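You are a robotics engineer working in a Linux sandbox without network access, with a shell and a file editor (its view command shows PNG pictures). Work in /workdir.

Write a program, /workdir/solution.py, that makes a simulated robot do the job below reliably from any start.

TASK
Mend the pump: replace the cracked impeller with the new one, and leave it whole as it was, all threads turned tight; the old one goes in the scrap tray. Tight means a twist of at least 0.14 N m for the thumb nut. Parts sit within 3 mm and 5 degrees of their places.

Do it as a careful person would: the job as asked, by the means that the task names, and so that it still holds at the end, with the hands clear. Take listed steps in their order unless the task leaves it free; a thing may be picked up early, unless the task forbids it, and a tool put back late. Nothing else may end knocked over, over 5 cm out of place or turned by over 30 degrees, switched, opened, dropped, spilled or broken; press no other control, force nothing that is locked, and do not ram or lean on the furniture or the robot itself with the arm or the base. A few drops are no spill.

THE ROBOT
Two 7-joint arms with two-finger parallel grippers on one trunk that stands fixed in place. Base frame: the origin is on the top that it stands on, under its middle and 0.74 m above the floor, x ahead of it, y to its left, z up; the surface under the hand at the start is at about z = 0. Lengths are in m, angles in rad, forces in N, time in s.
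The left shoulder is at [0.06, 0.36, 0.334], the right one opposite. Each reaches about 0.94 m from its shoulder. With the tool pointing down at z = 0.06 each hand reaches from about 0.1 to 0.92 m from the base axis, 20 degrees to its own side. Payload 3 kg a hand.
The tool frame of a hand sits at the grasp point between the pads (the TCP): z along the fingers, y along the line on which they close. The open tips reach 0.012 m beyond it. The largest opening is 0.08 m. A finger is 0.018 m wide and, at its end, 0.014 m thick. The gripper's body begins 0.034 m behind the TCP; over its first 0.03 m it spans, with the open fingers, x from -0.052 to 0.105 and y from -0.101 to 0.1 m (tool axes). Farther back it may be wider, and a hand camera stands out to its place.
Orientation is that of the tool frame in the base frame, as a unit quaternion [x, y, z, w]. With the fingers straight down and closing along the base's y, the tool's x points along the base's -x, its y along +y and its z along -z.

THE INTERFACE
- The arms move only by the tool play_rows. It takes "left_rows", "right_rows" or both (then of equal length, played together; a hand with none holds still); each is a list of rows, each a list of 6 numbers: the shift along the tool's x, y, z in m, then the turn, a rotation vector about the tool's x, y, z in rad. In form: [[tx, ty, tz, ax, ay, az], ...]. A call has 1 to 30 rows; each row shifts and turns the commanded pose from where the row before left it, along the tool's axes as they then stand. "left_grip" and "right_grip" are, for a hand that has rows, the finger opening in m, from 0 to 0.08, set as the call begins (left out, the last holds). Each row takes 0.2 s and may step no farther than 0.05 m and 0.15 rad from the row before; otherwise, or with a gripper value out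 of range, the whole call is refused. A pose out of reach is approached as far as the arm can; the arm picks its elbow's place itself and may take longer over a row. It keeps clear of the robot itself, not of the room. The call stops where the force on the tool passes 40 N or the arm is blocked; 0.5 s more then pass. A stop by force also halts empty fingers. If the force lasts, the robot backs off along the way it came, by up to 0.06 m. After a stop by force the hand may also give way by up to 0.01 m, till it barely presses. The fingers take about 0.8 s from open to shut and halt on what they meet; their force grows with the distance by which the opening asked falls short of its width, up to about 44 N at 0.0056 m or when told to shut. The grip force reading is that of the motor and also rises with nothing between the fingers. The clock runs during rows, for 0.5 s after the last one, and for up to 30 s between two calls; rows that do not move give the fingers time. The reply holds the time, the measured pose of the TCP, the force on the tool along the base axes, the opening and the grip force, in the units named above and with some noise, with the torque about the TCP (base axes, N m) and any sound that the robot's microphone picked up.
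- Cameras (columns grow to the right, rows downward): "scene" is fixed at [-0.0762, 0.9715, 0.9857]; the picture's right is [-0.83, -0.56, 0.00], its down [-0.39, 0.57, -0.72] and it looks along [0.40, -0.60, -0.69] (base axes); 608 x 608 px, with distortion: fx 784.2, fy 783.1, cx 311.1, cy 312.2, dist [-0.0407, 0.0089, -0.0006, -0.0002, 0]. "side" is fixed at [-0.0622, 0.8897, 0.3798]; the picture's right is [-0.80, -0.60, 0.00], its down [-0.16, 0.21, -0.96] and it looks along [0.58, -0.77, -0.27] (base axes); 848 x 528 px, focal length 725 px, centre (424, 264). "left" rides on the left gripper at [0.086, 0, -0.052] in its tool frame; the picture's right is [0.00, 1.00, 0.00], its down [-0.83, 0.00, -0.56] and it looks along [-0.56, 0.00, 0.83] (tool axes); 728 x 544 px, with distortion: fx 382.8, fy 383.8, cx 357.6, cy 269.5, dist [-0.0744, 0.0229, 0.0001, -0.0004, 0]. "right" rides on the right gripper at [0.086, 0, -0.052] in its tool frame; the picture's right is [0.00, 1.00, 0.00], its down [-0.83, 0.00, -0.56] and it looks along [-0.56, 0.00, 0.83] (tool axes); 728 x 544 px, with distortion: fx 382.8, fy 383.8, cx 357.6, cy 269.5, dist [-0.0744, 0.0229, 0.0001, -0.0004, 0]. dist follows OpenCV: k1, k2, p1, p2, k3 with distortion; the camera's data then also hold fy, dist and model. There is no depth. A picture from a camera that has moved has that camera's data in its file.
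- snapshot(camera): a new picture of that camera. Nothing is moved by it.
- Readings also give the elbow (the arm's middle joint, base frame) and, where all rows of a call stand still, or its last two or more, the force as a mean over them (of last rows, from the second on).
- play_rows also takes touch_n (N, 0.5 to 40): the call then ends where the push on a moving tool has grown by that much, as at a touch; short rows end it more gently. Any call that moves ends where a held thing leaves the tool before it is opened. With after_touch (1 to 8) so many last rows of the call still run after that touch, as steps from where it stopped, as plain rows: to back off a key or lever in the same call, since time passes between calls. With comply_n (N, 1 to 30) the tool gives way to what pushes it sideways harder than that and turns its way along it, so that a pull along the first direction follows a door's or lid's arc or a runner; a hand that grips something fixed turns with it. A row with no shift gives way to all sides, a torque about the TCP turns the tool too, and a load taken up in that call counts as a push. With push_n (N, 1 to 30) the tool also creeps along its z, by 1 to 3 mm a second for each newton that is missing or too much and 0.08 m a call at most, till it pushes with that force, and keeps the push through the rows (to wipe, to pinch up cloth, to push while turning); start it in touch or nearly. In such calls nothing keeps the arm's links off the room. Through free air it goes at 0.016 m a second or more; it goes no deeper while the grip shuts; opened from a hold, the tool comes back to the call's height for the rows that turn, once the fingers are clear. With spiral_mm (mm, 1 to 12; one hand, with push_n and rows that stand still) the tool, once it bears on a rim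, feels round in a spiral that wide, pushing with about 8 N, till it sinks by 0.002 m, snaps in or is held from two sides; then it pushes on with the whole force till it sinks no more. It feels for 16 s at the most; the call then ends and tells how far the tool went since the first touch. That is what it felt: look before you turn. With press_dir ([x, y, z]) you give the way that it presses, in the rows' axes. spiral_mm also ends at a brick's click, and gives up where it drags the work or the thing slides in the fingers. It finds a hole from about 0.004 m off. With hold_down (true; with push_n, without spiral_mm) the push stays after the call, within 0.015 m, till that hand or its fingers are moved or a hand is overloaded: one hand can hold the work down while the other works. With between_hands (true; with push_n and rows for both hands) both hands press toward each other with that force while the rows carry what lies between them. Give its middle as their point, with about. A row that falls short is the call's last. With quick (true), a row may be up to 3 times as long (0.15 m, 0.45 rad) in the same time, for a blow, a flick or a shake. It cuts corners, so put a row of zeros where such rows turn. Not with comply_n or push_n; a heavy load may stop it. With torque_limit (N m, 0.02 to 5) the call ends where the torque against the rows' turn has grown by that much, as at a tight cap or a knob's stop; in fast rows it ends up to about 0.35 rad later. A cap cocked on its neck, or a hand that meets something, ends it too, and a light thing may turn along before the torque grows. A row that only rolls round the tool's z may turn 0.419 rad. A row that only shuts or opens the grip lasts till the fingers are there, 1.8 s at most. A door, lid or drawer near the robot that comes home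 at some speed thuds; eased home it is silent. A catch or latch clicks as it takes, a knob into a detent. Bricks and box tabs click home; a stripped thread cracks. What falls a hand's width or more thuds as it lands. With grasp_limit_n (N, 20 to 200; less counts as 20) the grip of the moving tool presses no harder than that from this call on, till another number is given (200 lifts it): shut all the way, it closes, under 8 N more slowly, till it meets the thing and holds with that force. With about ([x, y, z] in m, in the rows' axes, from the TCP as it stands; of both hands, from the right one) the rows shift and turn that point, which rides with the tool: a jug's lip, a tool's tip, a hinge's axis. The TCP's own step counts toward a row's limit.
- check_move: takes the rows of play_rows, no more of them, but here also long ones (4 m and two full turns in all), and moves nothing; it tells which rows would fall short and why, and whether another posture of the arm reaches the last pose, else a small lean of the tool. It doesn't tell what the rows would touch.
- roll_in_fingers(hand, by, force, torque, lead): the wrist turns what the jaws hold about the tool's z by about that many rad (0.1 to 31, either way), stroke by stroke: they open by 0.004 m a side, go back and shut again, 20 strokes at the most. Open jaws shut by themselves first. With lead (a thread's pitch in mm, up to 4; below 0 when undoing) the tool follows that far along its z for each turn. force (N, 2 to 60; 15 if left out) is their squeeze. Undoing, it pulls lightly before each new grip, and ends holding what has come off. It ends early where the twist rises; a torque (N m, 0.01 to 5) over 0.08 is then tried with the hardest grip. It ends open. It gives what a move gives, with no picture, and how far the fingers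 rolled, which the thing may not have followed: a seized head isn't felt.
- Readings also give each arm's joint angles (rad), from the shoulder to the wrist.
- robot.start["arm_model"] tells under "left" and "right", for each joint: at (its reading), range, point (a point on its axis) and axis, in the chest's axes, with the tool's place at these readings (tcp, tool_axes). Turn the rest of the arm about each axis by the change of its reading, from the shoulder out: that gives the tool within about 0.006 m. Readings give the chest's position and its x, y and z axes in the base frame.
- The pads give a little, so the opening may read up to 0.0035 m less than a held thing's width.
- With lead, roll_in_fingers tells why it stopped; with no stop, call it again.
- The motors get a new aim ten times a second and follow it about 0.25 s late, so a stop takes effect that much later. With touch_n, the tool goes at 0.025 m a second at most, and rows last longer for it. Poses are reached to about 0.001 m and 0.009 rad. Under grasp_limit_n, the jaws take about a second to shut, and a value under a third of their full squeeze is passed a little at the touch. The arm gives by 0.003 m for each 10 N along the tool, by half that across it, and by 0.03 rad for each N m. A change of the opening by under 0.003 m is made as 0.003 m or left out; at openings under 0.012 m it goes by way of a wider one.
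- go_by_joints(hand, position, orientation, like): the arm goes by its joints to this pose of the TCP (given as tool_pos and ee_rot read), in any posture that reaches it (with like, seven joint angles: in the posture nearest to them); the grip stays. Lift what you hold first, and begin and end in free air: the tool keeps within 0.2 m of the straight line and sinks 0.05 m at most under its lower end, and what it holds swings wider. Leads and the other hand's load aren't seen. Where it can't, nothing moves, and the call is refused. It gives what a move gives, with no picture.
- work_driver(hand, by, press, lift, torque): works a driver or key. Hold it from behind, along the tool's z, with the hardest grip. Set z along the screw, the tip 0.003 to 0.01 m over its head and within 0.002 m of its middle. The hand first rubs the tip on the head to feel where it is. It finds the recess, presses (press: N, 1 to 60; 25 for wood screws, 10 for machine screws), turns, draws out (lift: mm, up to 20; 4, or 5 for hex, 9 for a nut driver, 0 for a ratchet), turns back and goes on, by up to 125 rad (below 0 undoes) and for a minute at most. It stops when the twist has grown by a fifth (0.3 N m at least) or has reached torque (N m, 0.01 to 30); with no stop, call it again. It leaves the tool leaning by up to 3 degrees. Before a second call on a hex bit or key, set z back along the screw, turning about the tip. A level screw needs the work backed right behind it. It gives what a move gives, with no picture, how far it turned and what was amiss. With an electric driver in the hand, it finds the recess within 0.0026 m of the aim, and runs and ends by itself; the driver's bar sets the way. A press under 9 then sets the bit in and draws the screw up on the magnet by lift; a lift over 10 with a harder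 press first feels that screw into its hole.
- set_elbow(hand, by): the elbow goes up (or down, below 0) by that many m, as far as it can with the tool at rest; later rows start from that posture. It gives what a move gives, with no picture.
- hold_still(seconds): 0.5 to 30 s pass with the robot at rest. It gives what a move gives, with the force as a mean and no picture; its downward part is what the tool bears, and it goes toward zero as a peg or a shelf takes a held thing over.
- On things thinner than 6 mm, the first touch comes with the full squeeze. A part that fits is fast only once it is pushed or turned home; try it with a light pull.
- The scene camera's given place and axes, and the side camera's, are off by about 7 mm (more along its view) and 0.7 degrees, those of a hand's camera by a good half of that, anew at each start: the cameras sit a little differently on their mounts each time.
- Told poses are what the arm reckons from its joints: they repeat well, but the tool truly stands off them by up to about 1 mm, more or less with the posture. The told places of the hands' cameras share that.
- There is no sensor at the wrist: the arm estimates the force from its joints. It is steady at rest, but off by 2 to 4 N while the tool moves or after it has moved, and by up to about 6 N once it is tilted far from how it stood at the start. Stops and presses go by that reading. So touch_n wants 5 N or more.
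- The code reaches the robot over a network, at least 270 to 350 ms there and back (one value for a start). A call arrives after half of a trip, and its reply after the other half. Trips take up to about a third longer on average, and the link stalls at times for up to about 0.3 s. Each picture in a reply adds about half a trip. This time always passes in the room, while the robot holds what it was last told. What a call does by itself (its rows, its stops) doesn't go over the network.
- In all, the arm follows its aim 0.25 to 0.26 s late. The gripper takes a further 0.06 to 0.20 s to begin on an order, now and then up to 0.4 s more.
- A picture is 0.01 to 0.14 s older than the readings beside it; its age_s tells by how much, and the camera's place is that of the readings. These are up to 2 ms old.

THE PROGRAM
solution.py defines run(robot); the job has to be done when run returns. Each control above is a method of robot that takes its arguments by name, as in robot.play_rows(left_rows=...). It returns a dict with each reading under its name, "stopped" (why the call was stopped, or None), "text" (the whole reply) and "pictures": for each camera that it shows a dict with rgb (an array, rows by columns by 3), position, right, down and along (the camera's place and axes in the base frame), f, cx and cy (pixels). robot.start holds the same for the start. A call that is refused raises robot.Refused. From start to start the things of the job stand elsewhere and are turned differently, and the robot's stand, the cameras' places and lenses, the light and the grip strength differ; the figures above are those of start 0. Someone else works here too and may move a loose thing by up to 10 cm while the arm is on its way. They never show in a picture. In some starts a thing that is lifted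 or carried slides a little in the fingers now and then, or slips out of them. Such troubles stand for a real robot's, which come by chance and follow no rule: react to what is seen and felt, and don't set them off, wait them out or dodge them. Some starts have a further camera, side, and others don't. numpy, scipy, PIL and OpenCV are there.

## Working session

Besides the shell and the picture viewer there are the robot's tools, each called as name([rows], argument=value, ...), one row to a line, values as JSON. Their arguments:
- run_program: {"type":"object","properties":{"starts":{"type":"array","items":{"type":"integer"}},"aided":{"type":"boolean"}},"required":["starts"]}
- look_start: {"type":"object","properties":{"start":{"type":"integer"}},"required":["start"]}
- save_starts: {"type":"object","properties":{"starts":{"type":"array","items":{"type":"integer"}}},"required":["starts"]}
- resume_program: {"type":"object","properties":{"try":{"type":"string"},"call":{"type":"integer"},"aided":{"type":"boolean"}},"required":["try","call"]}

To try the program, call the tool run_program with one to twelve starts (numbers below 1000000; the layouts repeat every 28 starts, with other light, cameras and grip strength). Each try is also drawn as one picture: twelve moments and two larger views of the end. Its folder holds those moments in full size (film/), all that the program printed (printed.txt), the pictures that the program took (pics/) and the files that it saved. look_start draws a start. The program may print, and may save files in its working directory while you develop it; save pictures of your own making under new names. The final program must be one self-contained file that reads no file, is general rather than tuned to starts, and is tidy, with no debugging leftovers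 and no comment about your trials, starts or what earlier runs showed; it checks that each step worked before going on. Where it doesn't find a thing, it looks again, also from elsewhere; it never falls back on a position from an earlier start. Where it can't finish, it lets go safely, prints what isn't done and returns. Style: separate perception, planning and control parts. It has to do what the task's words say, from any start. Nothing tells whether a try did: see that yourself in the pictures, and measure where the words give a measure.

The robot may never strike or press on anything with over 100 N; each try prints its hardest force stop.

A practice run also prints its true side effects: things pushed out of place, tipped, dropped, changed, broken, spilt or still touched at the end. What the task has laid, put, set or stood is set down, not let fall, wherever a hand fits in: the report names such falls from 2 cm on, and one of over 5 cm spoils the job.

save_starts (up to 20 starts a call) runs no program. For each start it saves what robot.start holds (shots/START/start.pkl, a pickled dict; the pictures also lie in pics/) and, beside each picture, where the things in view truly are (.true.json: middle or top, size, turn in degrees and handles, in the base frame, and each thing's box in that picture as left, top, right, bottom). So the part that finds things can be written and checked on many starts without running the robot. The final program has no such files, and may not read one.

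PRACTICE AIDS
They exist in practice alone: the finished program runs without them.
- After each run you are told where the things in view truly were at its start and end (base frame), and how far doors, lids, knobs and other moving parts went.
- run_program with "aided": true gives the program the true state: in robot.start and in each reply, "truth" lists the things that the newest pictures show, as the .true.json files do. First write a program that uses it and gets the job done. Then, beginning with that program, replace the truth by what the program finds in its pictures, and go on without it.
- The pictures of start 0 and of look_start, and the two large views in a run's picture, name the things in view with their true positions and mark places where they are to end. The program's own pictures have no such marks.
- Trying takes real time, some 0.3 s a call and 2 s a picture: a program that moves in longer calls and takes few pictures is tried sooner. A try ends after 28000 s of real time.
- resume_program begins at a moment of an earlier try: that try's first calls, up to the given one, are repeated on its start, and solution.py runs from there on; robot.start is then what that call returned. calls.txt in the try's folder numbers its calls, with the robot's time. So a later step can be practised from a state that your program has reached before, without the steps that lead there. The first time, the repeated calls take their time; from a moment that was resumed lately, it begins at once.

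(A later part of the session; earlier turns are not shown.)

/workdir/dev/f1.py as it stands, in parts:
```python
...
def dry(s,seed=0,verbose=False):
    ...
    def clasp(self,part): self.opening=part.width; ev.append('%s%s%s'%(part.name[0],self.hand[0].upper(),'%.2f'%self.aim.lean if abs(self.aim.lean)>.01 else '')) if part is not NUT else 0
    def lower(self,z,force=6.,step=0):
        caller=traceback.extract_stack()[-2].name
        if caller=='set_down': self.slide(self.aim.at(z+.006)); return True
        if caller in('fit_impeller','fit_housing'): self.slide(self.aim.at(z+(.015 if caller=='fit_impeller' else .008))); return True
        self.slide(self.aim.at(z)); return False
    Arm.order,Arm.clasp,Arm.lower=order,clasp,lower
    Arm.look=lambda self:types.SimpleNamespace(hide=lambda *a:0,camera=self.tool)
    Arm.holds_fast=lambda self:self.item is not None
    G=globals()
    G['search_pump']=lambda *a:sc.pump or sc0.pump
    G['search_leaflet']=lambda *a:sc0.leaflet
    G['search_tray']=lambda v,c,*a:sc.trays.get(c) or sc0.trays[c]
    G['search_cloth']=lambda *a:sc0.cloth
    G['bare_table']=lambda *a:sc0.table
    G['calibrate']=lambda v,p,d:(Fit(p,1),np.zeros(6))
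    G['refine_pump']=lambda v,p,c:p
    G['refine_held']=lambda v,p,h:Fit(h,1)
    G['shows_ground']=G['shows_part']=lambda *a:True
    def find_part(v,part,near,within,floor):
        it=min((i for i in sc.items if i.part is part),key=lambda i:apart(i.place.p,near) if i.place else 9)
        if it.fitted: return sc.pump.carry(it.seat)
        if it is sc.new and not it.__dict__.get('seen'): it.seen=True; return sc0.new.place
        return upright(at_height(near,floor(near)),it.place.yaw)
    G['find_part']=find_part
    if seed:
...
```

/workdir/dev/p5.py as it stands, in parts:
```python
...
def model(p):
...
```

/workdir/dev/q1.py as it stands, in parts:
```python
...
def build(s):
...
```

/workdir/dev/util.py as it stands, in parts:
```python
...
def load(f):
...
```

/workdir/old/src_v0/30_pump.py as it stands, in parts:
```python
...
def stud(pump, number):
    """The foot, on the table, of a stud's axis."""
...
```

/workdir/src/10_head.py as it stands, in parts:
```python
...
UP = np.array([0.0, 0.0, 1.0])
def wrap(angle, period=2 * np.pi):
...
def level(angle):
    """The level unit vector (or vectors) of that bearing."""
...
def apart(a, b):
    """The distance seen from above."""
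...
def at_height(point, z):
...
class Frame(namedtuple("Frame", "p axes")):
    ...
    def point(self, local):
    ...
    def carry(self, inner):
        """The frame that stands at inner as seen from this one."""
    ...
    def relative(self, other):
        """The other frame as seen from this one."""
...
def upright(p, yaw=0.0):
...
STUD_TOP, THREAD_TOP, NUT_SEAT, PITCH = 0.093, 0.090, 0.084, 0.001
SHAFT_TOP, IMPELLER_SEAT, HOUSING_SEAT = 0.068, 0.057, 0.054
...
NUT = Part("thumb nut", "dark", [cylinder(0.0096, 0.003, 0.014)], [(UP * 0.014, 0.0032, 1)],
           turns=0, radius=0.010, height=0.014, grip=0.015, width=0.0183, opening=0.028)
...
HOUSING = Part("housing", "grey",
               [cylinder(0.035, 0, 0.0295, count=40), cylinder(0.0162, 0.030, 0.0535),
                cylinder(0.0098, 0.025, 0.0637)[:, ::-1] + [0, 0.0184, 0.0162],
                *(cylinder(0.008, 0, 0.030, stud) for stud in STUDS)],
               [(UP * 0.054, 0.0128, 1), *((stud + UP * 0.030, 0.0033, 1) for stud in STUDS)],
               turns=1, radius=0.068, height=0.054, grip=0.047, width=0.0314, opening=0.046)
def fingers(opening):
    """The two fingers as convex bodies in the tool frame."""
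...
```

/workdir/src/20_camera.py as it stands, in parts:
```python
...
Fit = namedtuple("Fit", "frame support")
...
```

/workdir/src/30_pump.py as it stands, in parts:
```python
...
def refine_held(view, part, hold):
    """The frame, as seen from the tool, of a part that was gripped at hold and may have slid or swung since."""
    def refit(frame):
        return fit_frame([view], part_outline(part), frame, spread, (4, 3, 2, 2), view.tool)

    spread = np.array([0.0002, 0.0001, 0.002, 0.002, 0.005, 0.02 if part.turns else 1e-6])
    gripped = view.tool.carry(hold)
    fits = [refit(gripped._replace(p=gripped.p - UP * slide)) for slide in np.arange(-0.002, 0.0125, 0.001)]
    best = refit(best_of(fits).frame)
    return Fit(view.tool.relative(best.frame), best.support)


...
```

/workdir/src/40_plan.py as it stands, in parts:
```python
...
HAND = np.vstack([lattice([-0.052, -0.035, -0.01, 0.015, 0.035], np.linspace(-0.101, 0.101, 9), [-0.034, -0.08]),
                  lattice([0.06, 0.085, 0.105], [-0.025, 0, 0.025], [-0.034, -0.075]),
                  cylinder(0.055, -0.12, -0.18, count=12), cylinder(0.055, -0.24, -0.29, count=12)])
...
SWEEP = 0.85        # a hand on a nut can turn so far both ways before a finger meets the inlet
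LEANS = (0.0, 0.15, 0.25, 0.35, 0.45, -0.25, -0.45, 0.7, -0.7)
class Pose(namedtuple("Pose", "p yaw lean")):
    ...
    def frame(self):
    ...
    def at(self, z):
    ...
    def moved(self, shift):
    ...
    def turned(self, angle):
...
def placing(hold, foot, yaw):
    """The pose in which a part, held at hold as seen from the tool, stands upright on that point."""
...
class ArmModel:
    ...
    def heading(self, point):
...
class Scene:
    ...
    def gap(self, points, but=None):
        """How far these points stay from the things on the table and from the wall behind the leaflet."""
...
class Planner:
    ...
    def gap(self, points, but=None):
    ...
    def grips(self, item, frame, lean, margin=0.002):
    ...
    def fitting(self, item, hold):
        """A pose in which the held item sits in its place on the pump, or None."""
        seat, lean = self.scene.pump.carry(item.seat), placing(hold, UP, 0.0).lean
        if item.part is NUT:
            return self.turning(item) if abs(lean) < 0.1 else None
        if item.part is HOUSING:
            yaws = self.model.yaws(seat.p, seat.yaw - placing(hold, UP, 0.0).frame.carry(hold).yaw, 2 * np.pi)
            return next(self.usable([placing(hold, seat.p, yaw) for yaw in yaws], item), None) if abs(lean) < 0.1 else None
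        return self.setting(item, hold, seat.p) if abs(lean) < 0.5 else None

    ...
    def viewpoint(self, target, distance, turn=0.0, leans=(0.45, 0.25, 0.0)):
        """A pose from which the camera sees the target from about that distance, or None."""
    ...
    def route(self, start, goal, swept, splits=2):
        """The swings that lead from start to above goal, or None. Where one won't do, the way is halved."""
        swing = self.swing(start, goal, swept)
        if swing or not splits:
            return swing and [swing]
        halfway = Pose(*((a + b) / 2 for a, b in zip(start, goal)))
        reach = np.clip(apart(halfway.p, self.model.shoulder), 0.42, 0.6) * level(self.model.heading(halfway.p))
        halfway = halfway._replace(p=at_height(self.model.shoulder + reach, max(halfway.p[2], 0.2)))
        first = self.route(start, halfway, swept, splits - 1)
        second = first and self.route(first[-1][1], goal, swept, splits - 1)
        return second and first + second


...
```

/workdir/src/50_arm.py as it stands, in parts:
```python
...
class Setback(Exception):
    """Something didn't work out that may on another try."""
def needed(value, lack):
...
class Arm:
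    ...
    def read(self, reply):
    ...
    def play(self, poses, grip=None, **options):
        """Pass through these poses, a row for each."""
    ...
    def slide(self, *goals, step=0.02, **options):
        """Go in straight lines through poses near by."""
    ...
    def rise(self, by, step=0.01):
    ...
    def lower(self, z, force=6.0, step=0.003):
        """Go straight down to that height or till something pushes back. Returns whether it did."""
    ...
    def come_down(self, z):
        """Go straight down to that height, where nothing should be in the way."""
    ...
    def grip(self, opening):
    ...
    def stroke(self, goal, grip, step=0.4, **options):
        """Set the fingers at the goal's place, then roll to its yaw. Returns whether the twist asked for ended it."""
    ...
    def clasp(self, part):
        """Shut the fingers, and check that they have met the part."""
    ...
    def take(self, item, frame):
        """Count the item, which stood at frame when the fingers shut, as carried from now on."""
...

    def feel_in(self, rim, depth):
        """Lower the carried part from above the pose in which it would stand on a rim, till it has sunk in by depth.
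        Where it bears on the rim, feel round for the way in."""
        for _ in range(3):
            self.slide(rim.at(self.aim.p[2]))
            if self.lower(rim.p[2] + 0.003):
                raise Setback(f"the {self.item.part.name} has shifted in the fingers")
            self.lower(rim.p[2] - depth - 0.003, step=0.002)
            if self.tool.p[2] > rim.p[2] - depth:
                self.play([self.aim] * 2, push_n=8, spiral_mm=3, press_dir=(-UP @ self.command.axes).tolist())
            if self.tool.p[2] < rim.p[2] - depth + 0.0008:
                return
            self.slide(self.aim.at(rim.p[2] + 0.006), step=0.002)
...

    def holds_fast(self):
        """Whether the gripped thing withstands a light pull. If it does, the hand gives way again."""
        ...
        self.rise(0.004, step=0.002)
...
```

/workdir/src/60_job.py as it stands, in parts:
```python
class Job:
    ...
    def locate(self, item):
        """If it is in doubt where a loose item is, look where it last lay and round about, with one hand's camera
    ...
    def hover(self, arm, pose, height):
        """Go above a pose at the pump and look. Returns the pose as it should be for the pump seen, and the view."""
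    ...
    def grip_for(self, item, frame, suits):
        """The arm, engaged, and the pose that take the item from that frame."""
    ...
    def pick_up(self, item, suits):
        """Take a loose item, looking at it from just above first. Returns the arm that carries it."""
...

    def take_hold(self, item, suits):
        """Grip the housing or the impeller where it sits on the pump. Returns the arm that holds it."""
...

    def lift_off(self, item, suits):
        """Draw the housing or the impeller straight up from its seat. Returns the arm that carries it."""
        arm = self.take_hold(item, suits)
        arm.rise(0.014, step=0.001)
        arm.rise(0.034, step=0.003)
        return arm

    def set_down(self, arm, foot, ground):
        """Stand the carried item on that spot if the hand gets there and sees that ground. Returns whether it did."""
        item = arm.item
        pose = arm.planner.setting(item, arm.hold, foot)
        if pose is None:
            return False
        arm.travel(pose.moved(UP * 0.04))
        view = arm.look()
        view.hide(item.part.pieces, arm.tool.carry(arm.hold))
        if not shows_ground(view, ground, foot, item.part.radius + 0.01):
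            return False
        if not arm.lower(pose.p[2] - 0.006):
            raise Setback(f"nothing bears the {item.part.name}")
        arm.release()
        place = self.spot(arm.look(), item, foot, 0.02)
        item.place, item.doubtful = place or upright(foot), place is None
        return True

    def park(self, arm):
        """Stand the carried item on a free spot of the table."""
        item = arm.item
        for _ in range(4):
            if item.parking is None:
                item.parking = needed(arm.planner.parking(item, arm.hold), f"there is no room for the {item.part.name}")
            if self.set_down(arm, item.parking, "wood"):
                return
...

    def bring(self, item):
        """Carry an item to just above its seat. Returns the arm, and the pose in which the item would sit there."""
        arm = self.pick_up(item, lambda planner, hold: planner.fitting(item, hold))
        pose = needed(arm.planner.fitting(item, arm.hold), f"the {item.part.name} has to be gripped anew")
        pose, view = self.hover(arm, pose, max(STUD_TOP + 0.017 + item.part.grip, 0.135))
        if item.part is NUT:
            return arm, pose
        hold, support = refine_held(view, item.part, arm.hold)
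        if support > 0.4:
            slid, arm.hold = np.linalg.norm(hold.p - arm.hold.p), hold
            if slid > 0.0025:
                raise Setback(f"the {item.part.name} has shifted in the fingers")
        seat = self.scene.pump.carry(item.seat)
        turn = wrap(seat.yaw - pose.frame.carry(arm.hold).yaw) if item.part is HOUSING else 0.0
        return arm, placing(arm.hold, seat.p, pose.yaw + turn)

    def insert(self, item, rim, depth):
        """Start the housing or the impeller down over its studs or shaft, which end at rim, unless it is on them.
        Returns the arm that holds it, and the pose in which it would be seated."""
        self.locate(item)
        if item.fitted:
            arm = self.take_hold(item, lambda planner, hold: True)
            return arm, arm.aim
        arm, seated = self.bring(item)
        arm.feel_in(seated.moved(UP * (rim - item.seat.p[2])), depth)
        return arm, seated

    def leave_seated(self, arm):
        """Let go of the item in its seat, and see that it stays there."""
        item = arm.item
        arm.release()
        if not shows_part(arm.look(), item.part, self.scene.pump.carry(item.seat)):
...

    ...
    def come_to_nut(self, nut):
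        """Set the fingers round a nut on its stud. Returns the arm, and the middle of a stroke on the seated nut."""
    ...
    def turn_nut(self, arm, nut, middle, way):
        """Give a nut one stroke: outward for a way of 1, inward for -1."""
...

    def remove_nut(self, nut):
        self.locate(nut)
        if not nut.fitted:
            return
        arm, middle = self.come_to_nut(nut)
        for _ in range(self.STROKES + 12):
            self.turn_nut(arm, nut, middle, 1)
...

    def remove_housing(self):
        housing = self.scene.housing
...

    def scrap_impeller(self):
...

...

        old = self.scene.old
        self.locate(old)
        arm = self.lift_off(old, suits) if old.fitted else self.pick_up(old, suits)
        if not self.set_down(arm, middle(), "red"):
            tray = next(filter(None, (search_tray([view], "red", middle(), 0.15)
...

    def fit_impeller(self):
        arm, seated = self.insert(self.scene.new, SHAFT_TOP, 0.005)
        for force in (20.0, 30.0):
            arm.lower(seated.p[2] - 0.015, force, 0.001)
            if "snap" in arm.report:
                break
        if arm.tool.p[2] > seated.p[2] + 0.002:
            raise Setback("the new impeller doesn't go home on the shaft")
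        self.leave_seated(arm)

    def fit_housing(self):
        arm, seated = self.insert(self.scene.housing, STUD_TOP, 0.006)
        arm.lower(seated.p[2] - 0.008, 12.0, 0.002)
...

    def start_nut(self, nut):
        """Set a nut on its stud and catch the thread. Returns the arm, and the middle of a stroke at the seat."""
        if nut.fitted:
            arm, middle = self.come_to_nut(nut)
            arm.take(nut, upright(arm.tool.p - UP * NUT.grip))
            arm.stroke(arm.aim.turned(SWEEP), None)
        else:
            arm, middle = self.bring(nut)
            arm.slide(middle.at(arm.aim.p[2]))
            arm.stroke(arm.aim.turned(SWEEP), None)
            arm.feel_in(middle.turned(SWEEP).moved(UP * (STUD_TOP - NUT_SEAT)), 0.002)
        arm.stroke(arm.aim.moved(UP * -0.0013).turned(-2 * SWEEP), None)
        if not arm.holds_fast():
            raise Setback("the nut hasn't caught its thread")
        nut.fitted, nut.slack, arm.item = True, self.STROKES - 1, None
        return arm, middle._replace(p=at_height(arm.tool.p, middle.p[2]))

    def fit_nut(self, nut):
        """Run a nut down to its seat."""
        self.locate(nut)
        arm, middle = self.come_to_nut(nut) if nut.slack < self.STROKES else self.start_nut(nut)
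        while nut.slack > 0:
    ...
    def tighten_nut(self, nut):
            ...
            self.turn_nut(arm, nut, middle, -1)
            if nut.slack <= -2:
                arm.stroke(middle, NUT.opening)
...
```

View /workdir/pics/a.png

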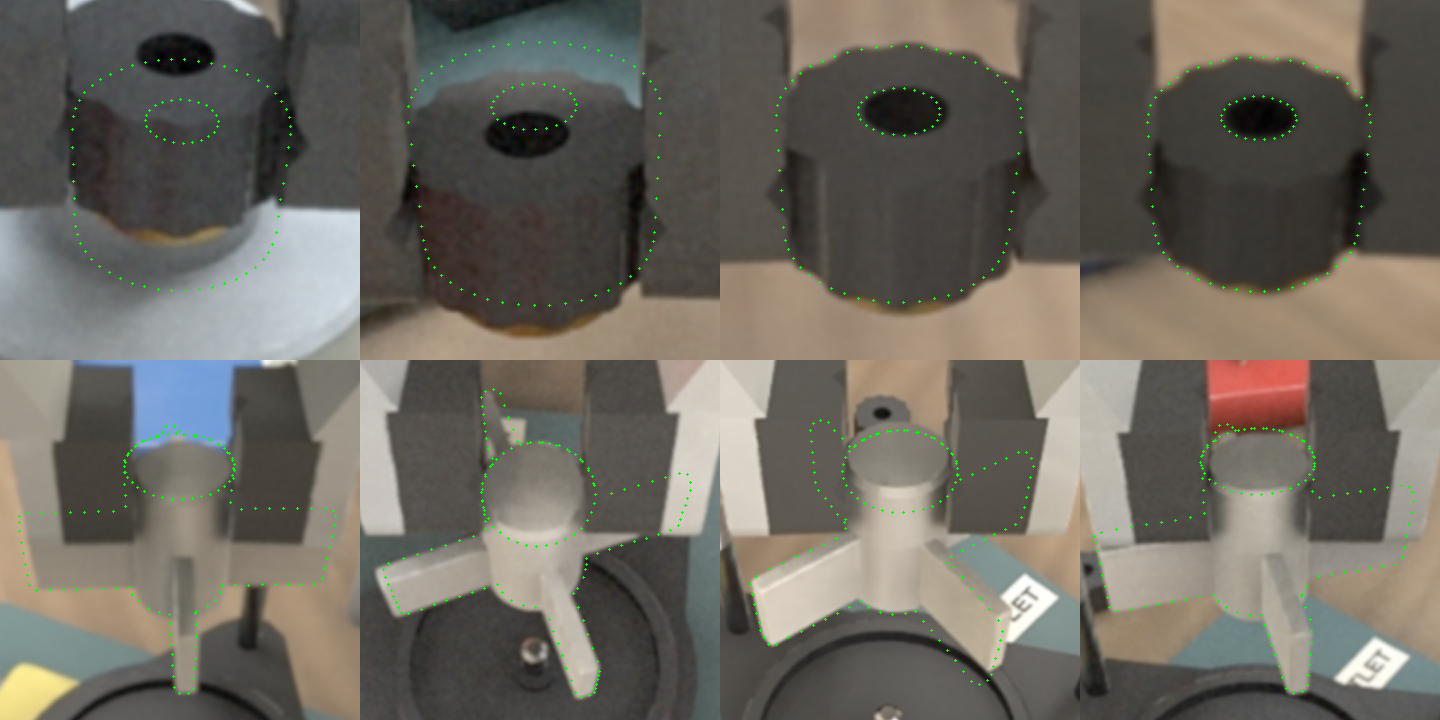

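```bash
cd /workdir && python - <<'E'
import pickle,glob,numpy as np
rows=[]
for f in sorted(glob.glob('/workdir/runs/02[2-5]*/log.pkl')):
    L=pickle.load(open(f,'rb')); cur=None
    for i,e in enumerate(L):
        if e.get('item')=='new impeller' and e['kw'].get('touch_n',0)==20:
            nx=L[i+1]; snap='snap' in e['r']['text'] or 'snap' in nx['r']['text']
            sp=sum('spiral_mm' in x['kw'] for x in L[i-8:i])
            rows.append((round(abs(e['goal'][2]),2),f[14:25],snap,sp))
for r in sorted(rows): print(r,end='; ')
print()
for f in sorted(glob.glob('/workdir/runs/02[2-5]*/log.pkl')):
    L=pickle.load(open(f,'rb'))
    o=[('S' if 'spiral_mm' in e['kw'] else 'l')+'%.0f'%((e['r'][e['hand']+'_tool_pos'][2]-e['hold'][0][2])*1e3) for e in L if e.get('item')=='housing' and ('feel_in' in e['stack'] or 'fit_housing'==e['stack'][-3]) and (e['r']['stopped'] or 'spiral_mm' in e['kw'])]
    if o: print(f[14:25],*o,end='; ')
E
```

```text
(np.float64(0.0), '022_start10', True, 1); (np.float64(0.0), '022_start26', True, 0); (np.float64(0.0), '022_start3/', True, 0); (np.float64(0.0), '023_start11', True, 0); (np.float64(0.0), '023_start13', True, 1); (np.float64(0.0), '023_start19', True, 0); (np.float64(0.0), '023_start5/', True, 0); (np.float64(0.0), '025_start29', True, 0); (np.float64(0.0), '025_start43', True, 0); (np.float64(0.0), '025_start48', True, 1); (np.float64(0.0), '025_start49', True, 1); (np.float64(0.0), '025_start50', True, 1); (np.float64(0.01), '022_start0/', True, 1); (np.float64(0.01), '022_start7/', True, 1); (np.float64(0.01), '023_start6/', True, 1); (np.float64(0.01), '025_start32', True, 1); (np.float64(0.01), '025_start37', True, 1); (np.float64(0.01), '025_start44', True, 1); (np.float64(0.15), '022_start24', True, 1); (np.float64(0.15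), '023_start8/', True, 0); (np.float64(0.15), '025_start54', True, 0); (np.float64(0.26), '022_start17', True, 1); (np.float64(0.34), '023_start12', True, 1); (np.float64(0.34), '025_start32', False, 1); (np.float64(0.34), '025_start54', False, 1); (np.float64(0.35), '023_start26', True, 0); (np.float64(0.45), '025_start46', True, 0); (np.float64(0.47), '025_start30', True, 1); 
022_start0/ l54; 022_start10 l93 S55 l55; 022_start17 l54; 022_start24 l53; 022_start26 l91 S54 l53; 022_start3/ l54; 022_start7/ l55; 023_start11 l54; 023_start12 l92 S54 l54; 023_start13 l54; 023_start19 l54; 023_start5/ l54; 023_start6/ l54; 023_start8/ l54; 025_start29 l54; 025_start30 l54; 025_start32 l91 S54 l54; 025_start37 l54; 025_start43 l54; 025_start44 l91 S54 l54; 025_start46 l54; 025_start48 l91 S54 l54; 025_start49 l54; 025_start50 l54; 025_start54 l53; 
```

```bash
cd /workdir && python - <<'E'
def sub(f,a,b):
    s=open(f).read(); assert s.count(a)==1,(f,a,s.count(a)); open(f,'w').write(s.replace(a,b))
def between(f,a,b,new):
    s=open(f).read(); i=s.index(a); j=s.index(b,i); open(f,'w').write(s[:i]+new+s[j:])
A='src/50_arm.py'; J='src/60_job.py'; P='src/40_plan.py'
between(A,'    def feel_in(','    def holds_fast','''    def bear_on(self, rim, depth):
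        """Lower the carried part past the pose in which it would stand on a rim, till it bears on something.
        Returns whether it has sunk in by depth."""
        self.slide(rim.at(self.aim.p[2]))
        if self.lower(rim.p[2] + 0.003):
            raise Setback(f"the {self.item.part.name} has shifted in the fingers")
        self.lower(rim.p[2] - depth - 0.003, step=0.002)
        return self.tool.p[2] < rim.p[2] - depth

    def feel_round(self):
        """Press the carried part on the rim that bears it, and feel round for the way in."""
        self.play([self.aim] * 2, push_n=8, spiral_mm=3, press_dir=(-UP @ self.command.axes).tolist())

''')
between(J,'    def take_hold(','    def set_down','''    def lift_off(self, item, suits):
        """Draw the housing or the impeller straight up from its seat. Returns the arm that carries it."""
        arm, pose = self.grip_for(item, self.scene.pump.carry(item.seat), suits)
        arm.grip(item.part.opening)
        pose, _ = self.hover(arm, pose, 0.14)
        arm.slide(pose.at(arm.aim.p[2]))
        arm.come_down(pose.p[2])
        arm.clasp(item.part)
        arm.take(item, self.scene.pump.carry(item.seat))
        arm.rise(0.014, step=0.001)
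        arm.rise(0.034, step=0.003)
        return arm

    def unscrew(self, nut):
        """Turn a nut till it lifts off its stud. Returns the arm that carries it."""
        arm, middle = self.come_to_nut(nut)
        for _ in range(self.STROKES + 12):
            self.turn_nut(arm, nut, middle, 1)
            if nut.slack > self.STROKES and not arm.holds_fast():
                arm.take(nut, upright(arm.tool.p - UP * NUT.grip))
                arm.rise(0.012)
                return arm
        raise Setback("the nut doesn't come off")

    def fetch(self, item, suits):
        """Take an item from wherever it is. Returns the arm that carries it."""
        self.locate(item)
        if not item.fitted:
            return self.pick_up(item, suits)
        return self.unscrew(item) if item.part is NUT else self.lift_off(item, suits)

''')
between(J,'    def bring(','    def leave_seated','''    def bring(self, item):
        """Carry an item to just above its seat. Returns the arm, and the pose in which the item would sit there."""
        def fitting(planner, hold):
            return planner.fitting(item, hold)

        arm = self.fetch(item, fitting)
        if not fitting(arm.planner, arm.hold):
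            self.park(arm)
            arm = self.fetch(item, fitting)
        pose = needed(fitting(arm.planner, arm.hold), f"the {item.part.name} has to be gripped anew")
        pose, view = self.hover(arm, pose, max(STUD_TOP + 0.017 + item.part.grip, 0.135))
        seat = self.scene.pump.carry(item.seat)
        if item.part is HOUSING:
            arm.hold = refine_held(view, HOUSING, arm.hold)
            pose = pose.turned(wrap(seat.yaw - pose.frame.carry(arm.hold).yaw))
        return arm, pose if item.part is NUT else placing(arm.hold, seat.p, pose.yaw)

    def insert(self, item, top):
        """Start the housing down its studs or the impeller down its shaft, which end at that height.
        Returns the arm that holds it, and the pose in which it would be seated."""
        arm, seated = self.bring(item)
        rim = seated.moved(UP * (top - item.seat.p[2]))
        for _ in range(3):
            if not arm.bear_on(rim, 0.005):
                arm.feel_round()
            if arm.tool.p[2] < rim.p[2] - 0.0045:
                return arm, seated
            arm.slide(arm.aim.at(rim.p[2] + 0.006), step=0.002)
        raise Setback(f"the {item.part.name} doesn't go into its place")

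''')
between(J,'    def remove_nut','    def remove_housing','''    def remove_nut(self, nut):
        self.locate(nut)
        if nut.fitted:
            self.park(self.unscrew(nut))

''')
sub(J,'''        self.locate(old)
        arm = self.lift_off(old, suits) if old.fitted else self.pick_up(old, suits)
''','''        arm = self.fetch(old, suits)
''')
between(J,'    def fit_impeller','    def fit_housing','''    def fit_impeller(self):
        arm, seated = self.insert(self.scene.new, SHAFT_TOP)
        for force in (20.0, 30.0, 34.0):
            arm.lower(seated.p[2] - 0.015, force, 0.001)
            if "snap" in arm.report:
                return self.leave_seated(arm)
        if arm.tool.p[2] > seated.p[2] + 0.0005:
            raise Setback("the new impeller doesn't go home on the shaft")
        self.leave_seated(arm)

''')
sub(J,'self.insert(self.scene.housing, STUD_TOP, 0.006)','self.insert(self.scene.housing, STUD_TOP)')
between(J,'    def start_nut','    def fit_nut','''    def start_nut(self, nut):
        """Set a nut on its stud and catch the thread. Returns the arm, and the middle of a stroke at the seat."""
        arm, middle = self.bring(nut)
        rim = middle.turned(SWEEP).moved(UP * (STUD_TOP - NUT_SEAT))
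        for count in range(4):
            arm.stroke(rim.at(max(arm.aim.p[2], rim.p[2] + 0.008)), None)
            if not arm.bear_on(rim, 0.002) and count:
                arm.feel_round()
            arm.stroke(arm.aim.moved(UP * -0.0013).turned(-2 * SWEEP), None)
            if arm.holds_fast():
                nut.fitted, nut.slack, arm.item = True, self.STROKES - 1, None
                return arm, middle._replace(p=at_height(arm.tool.p, middle.p[2]))
        raise Setback("the nut doesn't catch its thread")

''')
sub(J,'''        self.locate(nut)
        arm, middle = self.come_to_nut(nut) if nut.slack''','''        arm, middle = self.come_to_nut(nut) if nut.slack''')
sub(J,'if nut.slack <= -2:','if nut.slack <= -3:')
sub('src/30_pump.py','''    """The frame, as seen from the tool, of a part that was gripped at hold and may have slid or swung since."""''','''    """The frame, as seen from the tool, of a part that was gripped at hold and may have slid or swung since.
    Where the view doesn't show it well, the hold is taken to be the same."""''')
sub('src/30_pump.py','0.005, 0.02 if part.turns else 1e-6])\n    gripped','0.005, 0.02])\n    gripped')
sub('src/30_pump.py','return Fit(view.tool.relative(best.frame), best.support)','return view.tool.relative(best.frame) if best.support > 0.4 else hold')
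sub(P,'if abs(lean) < 0.5 else None','if abs(lean) < 0.2 else None')
sub(P,'''        reach = np.clip(apart(halfway.p, self.model.shoulder), 0.42, 0.6) * level(self.model.heading(halfway.p))
        halfway = halfway._replace(p=at_height(self.model.shoulder + reach, max(halfway.p[2], 0.2)))
        first = self.route(start, halfway, swept, splits - 1)
        second = first and self.route(first[-1][1], goal, swept, splits - 1)
        return second and first + second
''','''        outward, z = level(self.model.heading(halfway.p)), max(halfway.p[2], 0.2)
        for reach in np.arange(np.clip(apart(halfway.p, self.model.shoulder), 0.42, 0.6), 0.33, -0.04):
            via = halfway._replace(p=at_height(self.model.shoulder + reach * outward, z))
            if self.gap(via.at(0.4).frame.point(swept)) > 0.02:
                break
        first = self.route(start, via, swept, splits - 1)
        second = first and self.route(first[-1][1], goal, swept, splits - 1)
        return second and first + second
''')
sub('dev/f1.py',"G['refine_held']=lambda v,p,h:Fit(h,1)","G['refine_held']=lambda v,p,h:h")
sub('dev/f1.py',"Arm.holds_fast=lambda self:self.item is not None","Arm.holds_fast=lambda self:self.item is not None")
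E
cat > dev/r1.py <<'E'
# route stress test
exec(open('/workdir/dev/q1.py').read().split("if __name__")[0])
def test(s):
    sc,PL=build(s); rng=np.random.default_rng(s+int(sys.argv[1])*100); out=[]; n=0; t0=time.time()
    for h,P in PL.items():
        poses=[P.model.rest]
        while len(poses)<9:
            p=np.array([rng.uniform(.1,.5),rng.uniform(-.45,.5),0]); k=rng.random()
            if k<.25: q=P.viewpoint(p,rng.choice([.16,.25]))
            else:
                q=next(P.grips(sc.new,upright(p),rng.choice(LEANS)),None); q=q and q.moved(UP*rng.uniform(.035,.1))
            if q: poses.append(q)
        sw=np.vstack([HAND,*fingers(.046)])
        for a,b in [*zip(poses,poses[1:]+poses[:1]),(poses[3],poses[0]),(poses[0],poses[5])]:
            n+=1
            if P.route(a,b,sw) is None: out.append((s,h,tuple(a),tuple(b)))
    return n,out,time.time()-t0
if __name__=='__main__':
    from multiprocessing import Pool
    with Pool() as p: R=p.map(test,range(28),1)
    F=sum((r[1] for r in R),[]); print(sum(r[0] for r in R),len(F),sum(r[2] for r in R))
    pickle.dump(F,open('/tmp/r1.pkl','wb'))
    for f in F[:20]: print(f[0],f[1],*[(x[0].round(2),round(float(x[1]),2),float(x[2])) for x in f[2:]])
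E
time OMP_NUM_THREADS=1 python dev/r1.py 0
```

```text
616 1 305.8612244129181
17 left (array([ 0.1 , -0.15,  0.25]), -1.49, 0.0) (array([ 0.2 , -0.44,  0.1 ]), 0.56, 0.7)
real	2m38.349s
user	5m1.342s
sys	0m0.625s
```

```bash
cd /workdir && sed -i 's/for force in (20.0, 30.0, 34.0):/for force in (20.0, 30.0, 30.0):/' src/60_job.py && cat > dev/slips.py <<'E'
import pickle,glob,numpy as np,sys
np.set_printoptions(precision=3,suppress=True,linewidth=250)
for f in sorted(glob.glob('/workdir/runs/%s*/log.pkl'%sys.argv[1])):
    L=pickle.load(open(f,'rb'))
    for i,e in enumerate(L):
        if e['r'].get('stopped') and 'left the tool' in e['r']['stopped']:
            h=e['hand']; prev=[x for x in L[:i] if x.get('item') and x.get('hand')==h][-1]; name=prev['item'].replace('housing','pump housing')
            j=i
            while j>0 and (L[j-1].get('item') or L[j-1]['name']=='snapshot'): j-=1
            p=np.array(e['r'][h+'_tool_pos']); t0=L[j-1]['r']['time_s']
            later=[t for x in L[i:i+9] if x['name']=='snapshot' for t in x['r'].get('truth',[]) if t['name']==name and 'centre' in t]
            jig=[t for x in L[:i] for t in x['r'].get('truth',[]) if t['name']=='pump jig'][-1:]
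            t=min(later,key=lambda t:np.linalg.norm(np.array(t['centre'][:2])-p[:2])) if later else None
            print(f[14:-8],e['n'],name,e['stack'][-3:],'dt %.1f'%(e['r']['time_s']-t0),'from',np.array(L[j-1]['r'][h+'_tool_pos']),'at',p,'r_pump %.3f'%np.linalg.norm(p[:2]-jig[0]['centre'][:2]) if jig else '','->',t and (t['centre'],t['tilt']))
E
python dev/slips.py 02
```

```text
022_start17 224 pump housing ['set_down', 'lower', 'slide'] dt 18.5 from [ 0.177 -0.141  0.101] at [ 0.312 -0.112  0.072] r_pump 0.138 -> ([0.328, -0.12, 0.027], 0)
022_start19 142 thumb nut ['park', 'set_down', 'travel'] dt 9.1 from [ 0.276 -0.058  0.109] at [ 0.315 -0.167  0.148] r_pump 0.103 -> ([0.311, -0.165, 0.007], 0)
025_start32 293 new impeller ['come_down', 'lower', 'slide'] dt 19.6 from [ 0.283 -0.049  0.025] at [ 0.285 -0.049  0.096] r_pump 0.127 -> ([0.286, -0.05, 0.011], 0)
025_start37 80 thumb nut ['park', 'set_down', 'travel'] dt 8.6 from [ 0.301 -0.052  0.109] at [0.384 0.025 0.145] r_pump 0.144 -> ([0.384, 0.024, 0.007], 0)
025_start42 144 thumb nut ['come_down', 'lower', 'slide'] dt 9.4 from [0.186 0.147 0.109] at [ 0.282 -0.02   0.055] r_pump 0.147 -> ([0.283, -0.02, 0.007], 0)
025_start46 228 pump housing ['park', 'set_down', 'travel'] dt 18.5 from [ 0.168 -0.096  0.101] at [ 0.304 -0.071  0.086] r_pump 0.140 -> ([0.338, -0.075, 0.027], 0)
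025_start46 466 thumb nut ['hover', 'travel', 'slide'] dt 3.5 from [0.195 0.049 0.015] at [0.195 0.049 0.092] r_pump 0.148 -> ([0.192, 0.043, 0.007], 0)
```

```bash
cd /workdir; ls; ls src dev; wc -l src/*.py; cat dev/build.sh
```

```text
__pycache__
dev
old
pics
runs
shots
solution.py
src
start0
tab.py
dev:
base.py
build.sh
cal0R.pkl
core0.py
ds.pkl
ds.py
ds2.pkl
ds2.py
ds3.pkl
ds3.py
ds4.py
e1.py
e2.py
f1.py
harness.py
k1.py
kin.py
layouts.py
lg.py
m1.py
m2.py
m3.py
m4.py
mk.sh
mkr.sh
mont.py
p1.py
p2.py
p3.py
p4.py
p5.py
q1.py
r1.py
ref.py
ref2.py
s1.py
s2.py
sh2.py
show.py
slips.py
t1.py
t2.py
t3.py
util.py
vis.py
x1.py
x10.py
x2.py
x3.py
x4.py
x5.py
x6.py
x7.py
x8.py
x9.py

src:
10_head.py
20_camera.py
30_pump.py
40_plan.py
50_arm.py
60_job.py
  126 src/10_head.py
  263 src/20_camera.py
  203 src/30_pump.py
  326 src/40_plan.py
  170 src/50_arm.py
  430 src/60_job.py
 1518 total
#!/bin/bash
# build.sh final | build.sh dev [stop-step-prefix] [extra.py]
cd /workdir
cat src/[1-6]*.py > solution.py
if [ "$1" = dev ]; then echo "STOP = '$2'" >> solution.py; cat dev/harness.py >> solution.py; [ -n "$3" ] && cat $3 >> solution.py; fi
python -m py_compile solution.py && wc -l solution.py
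```

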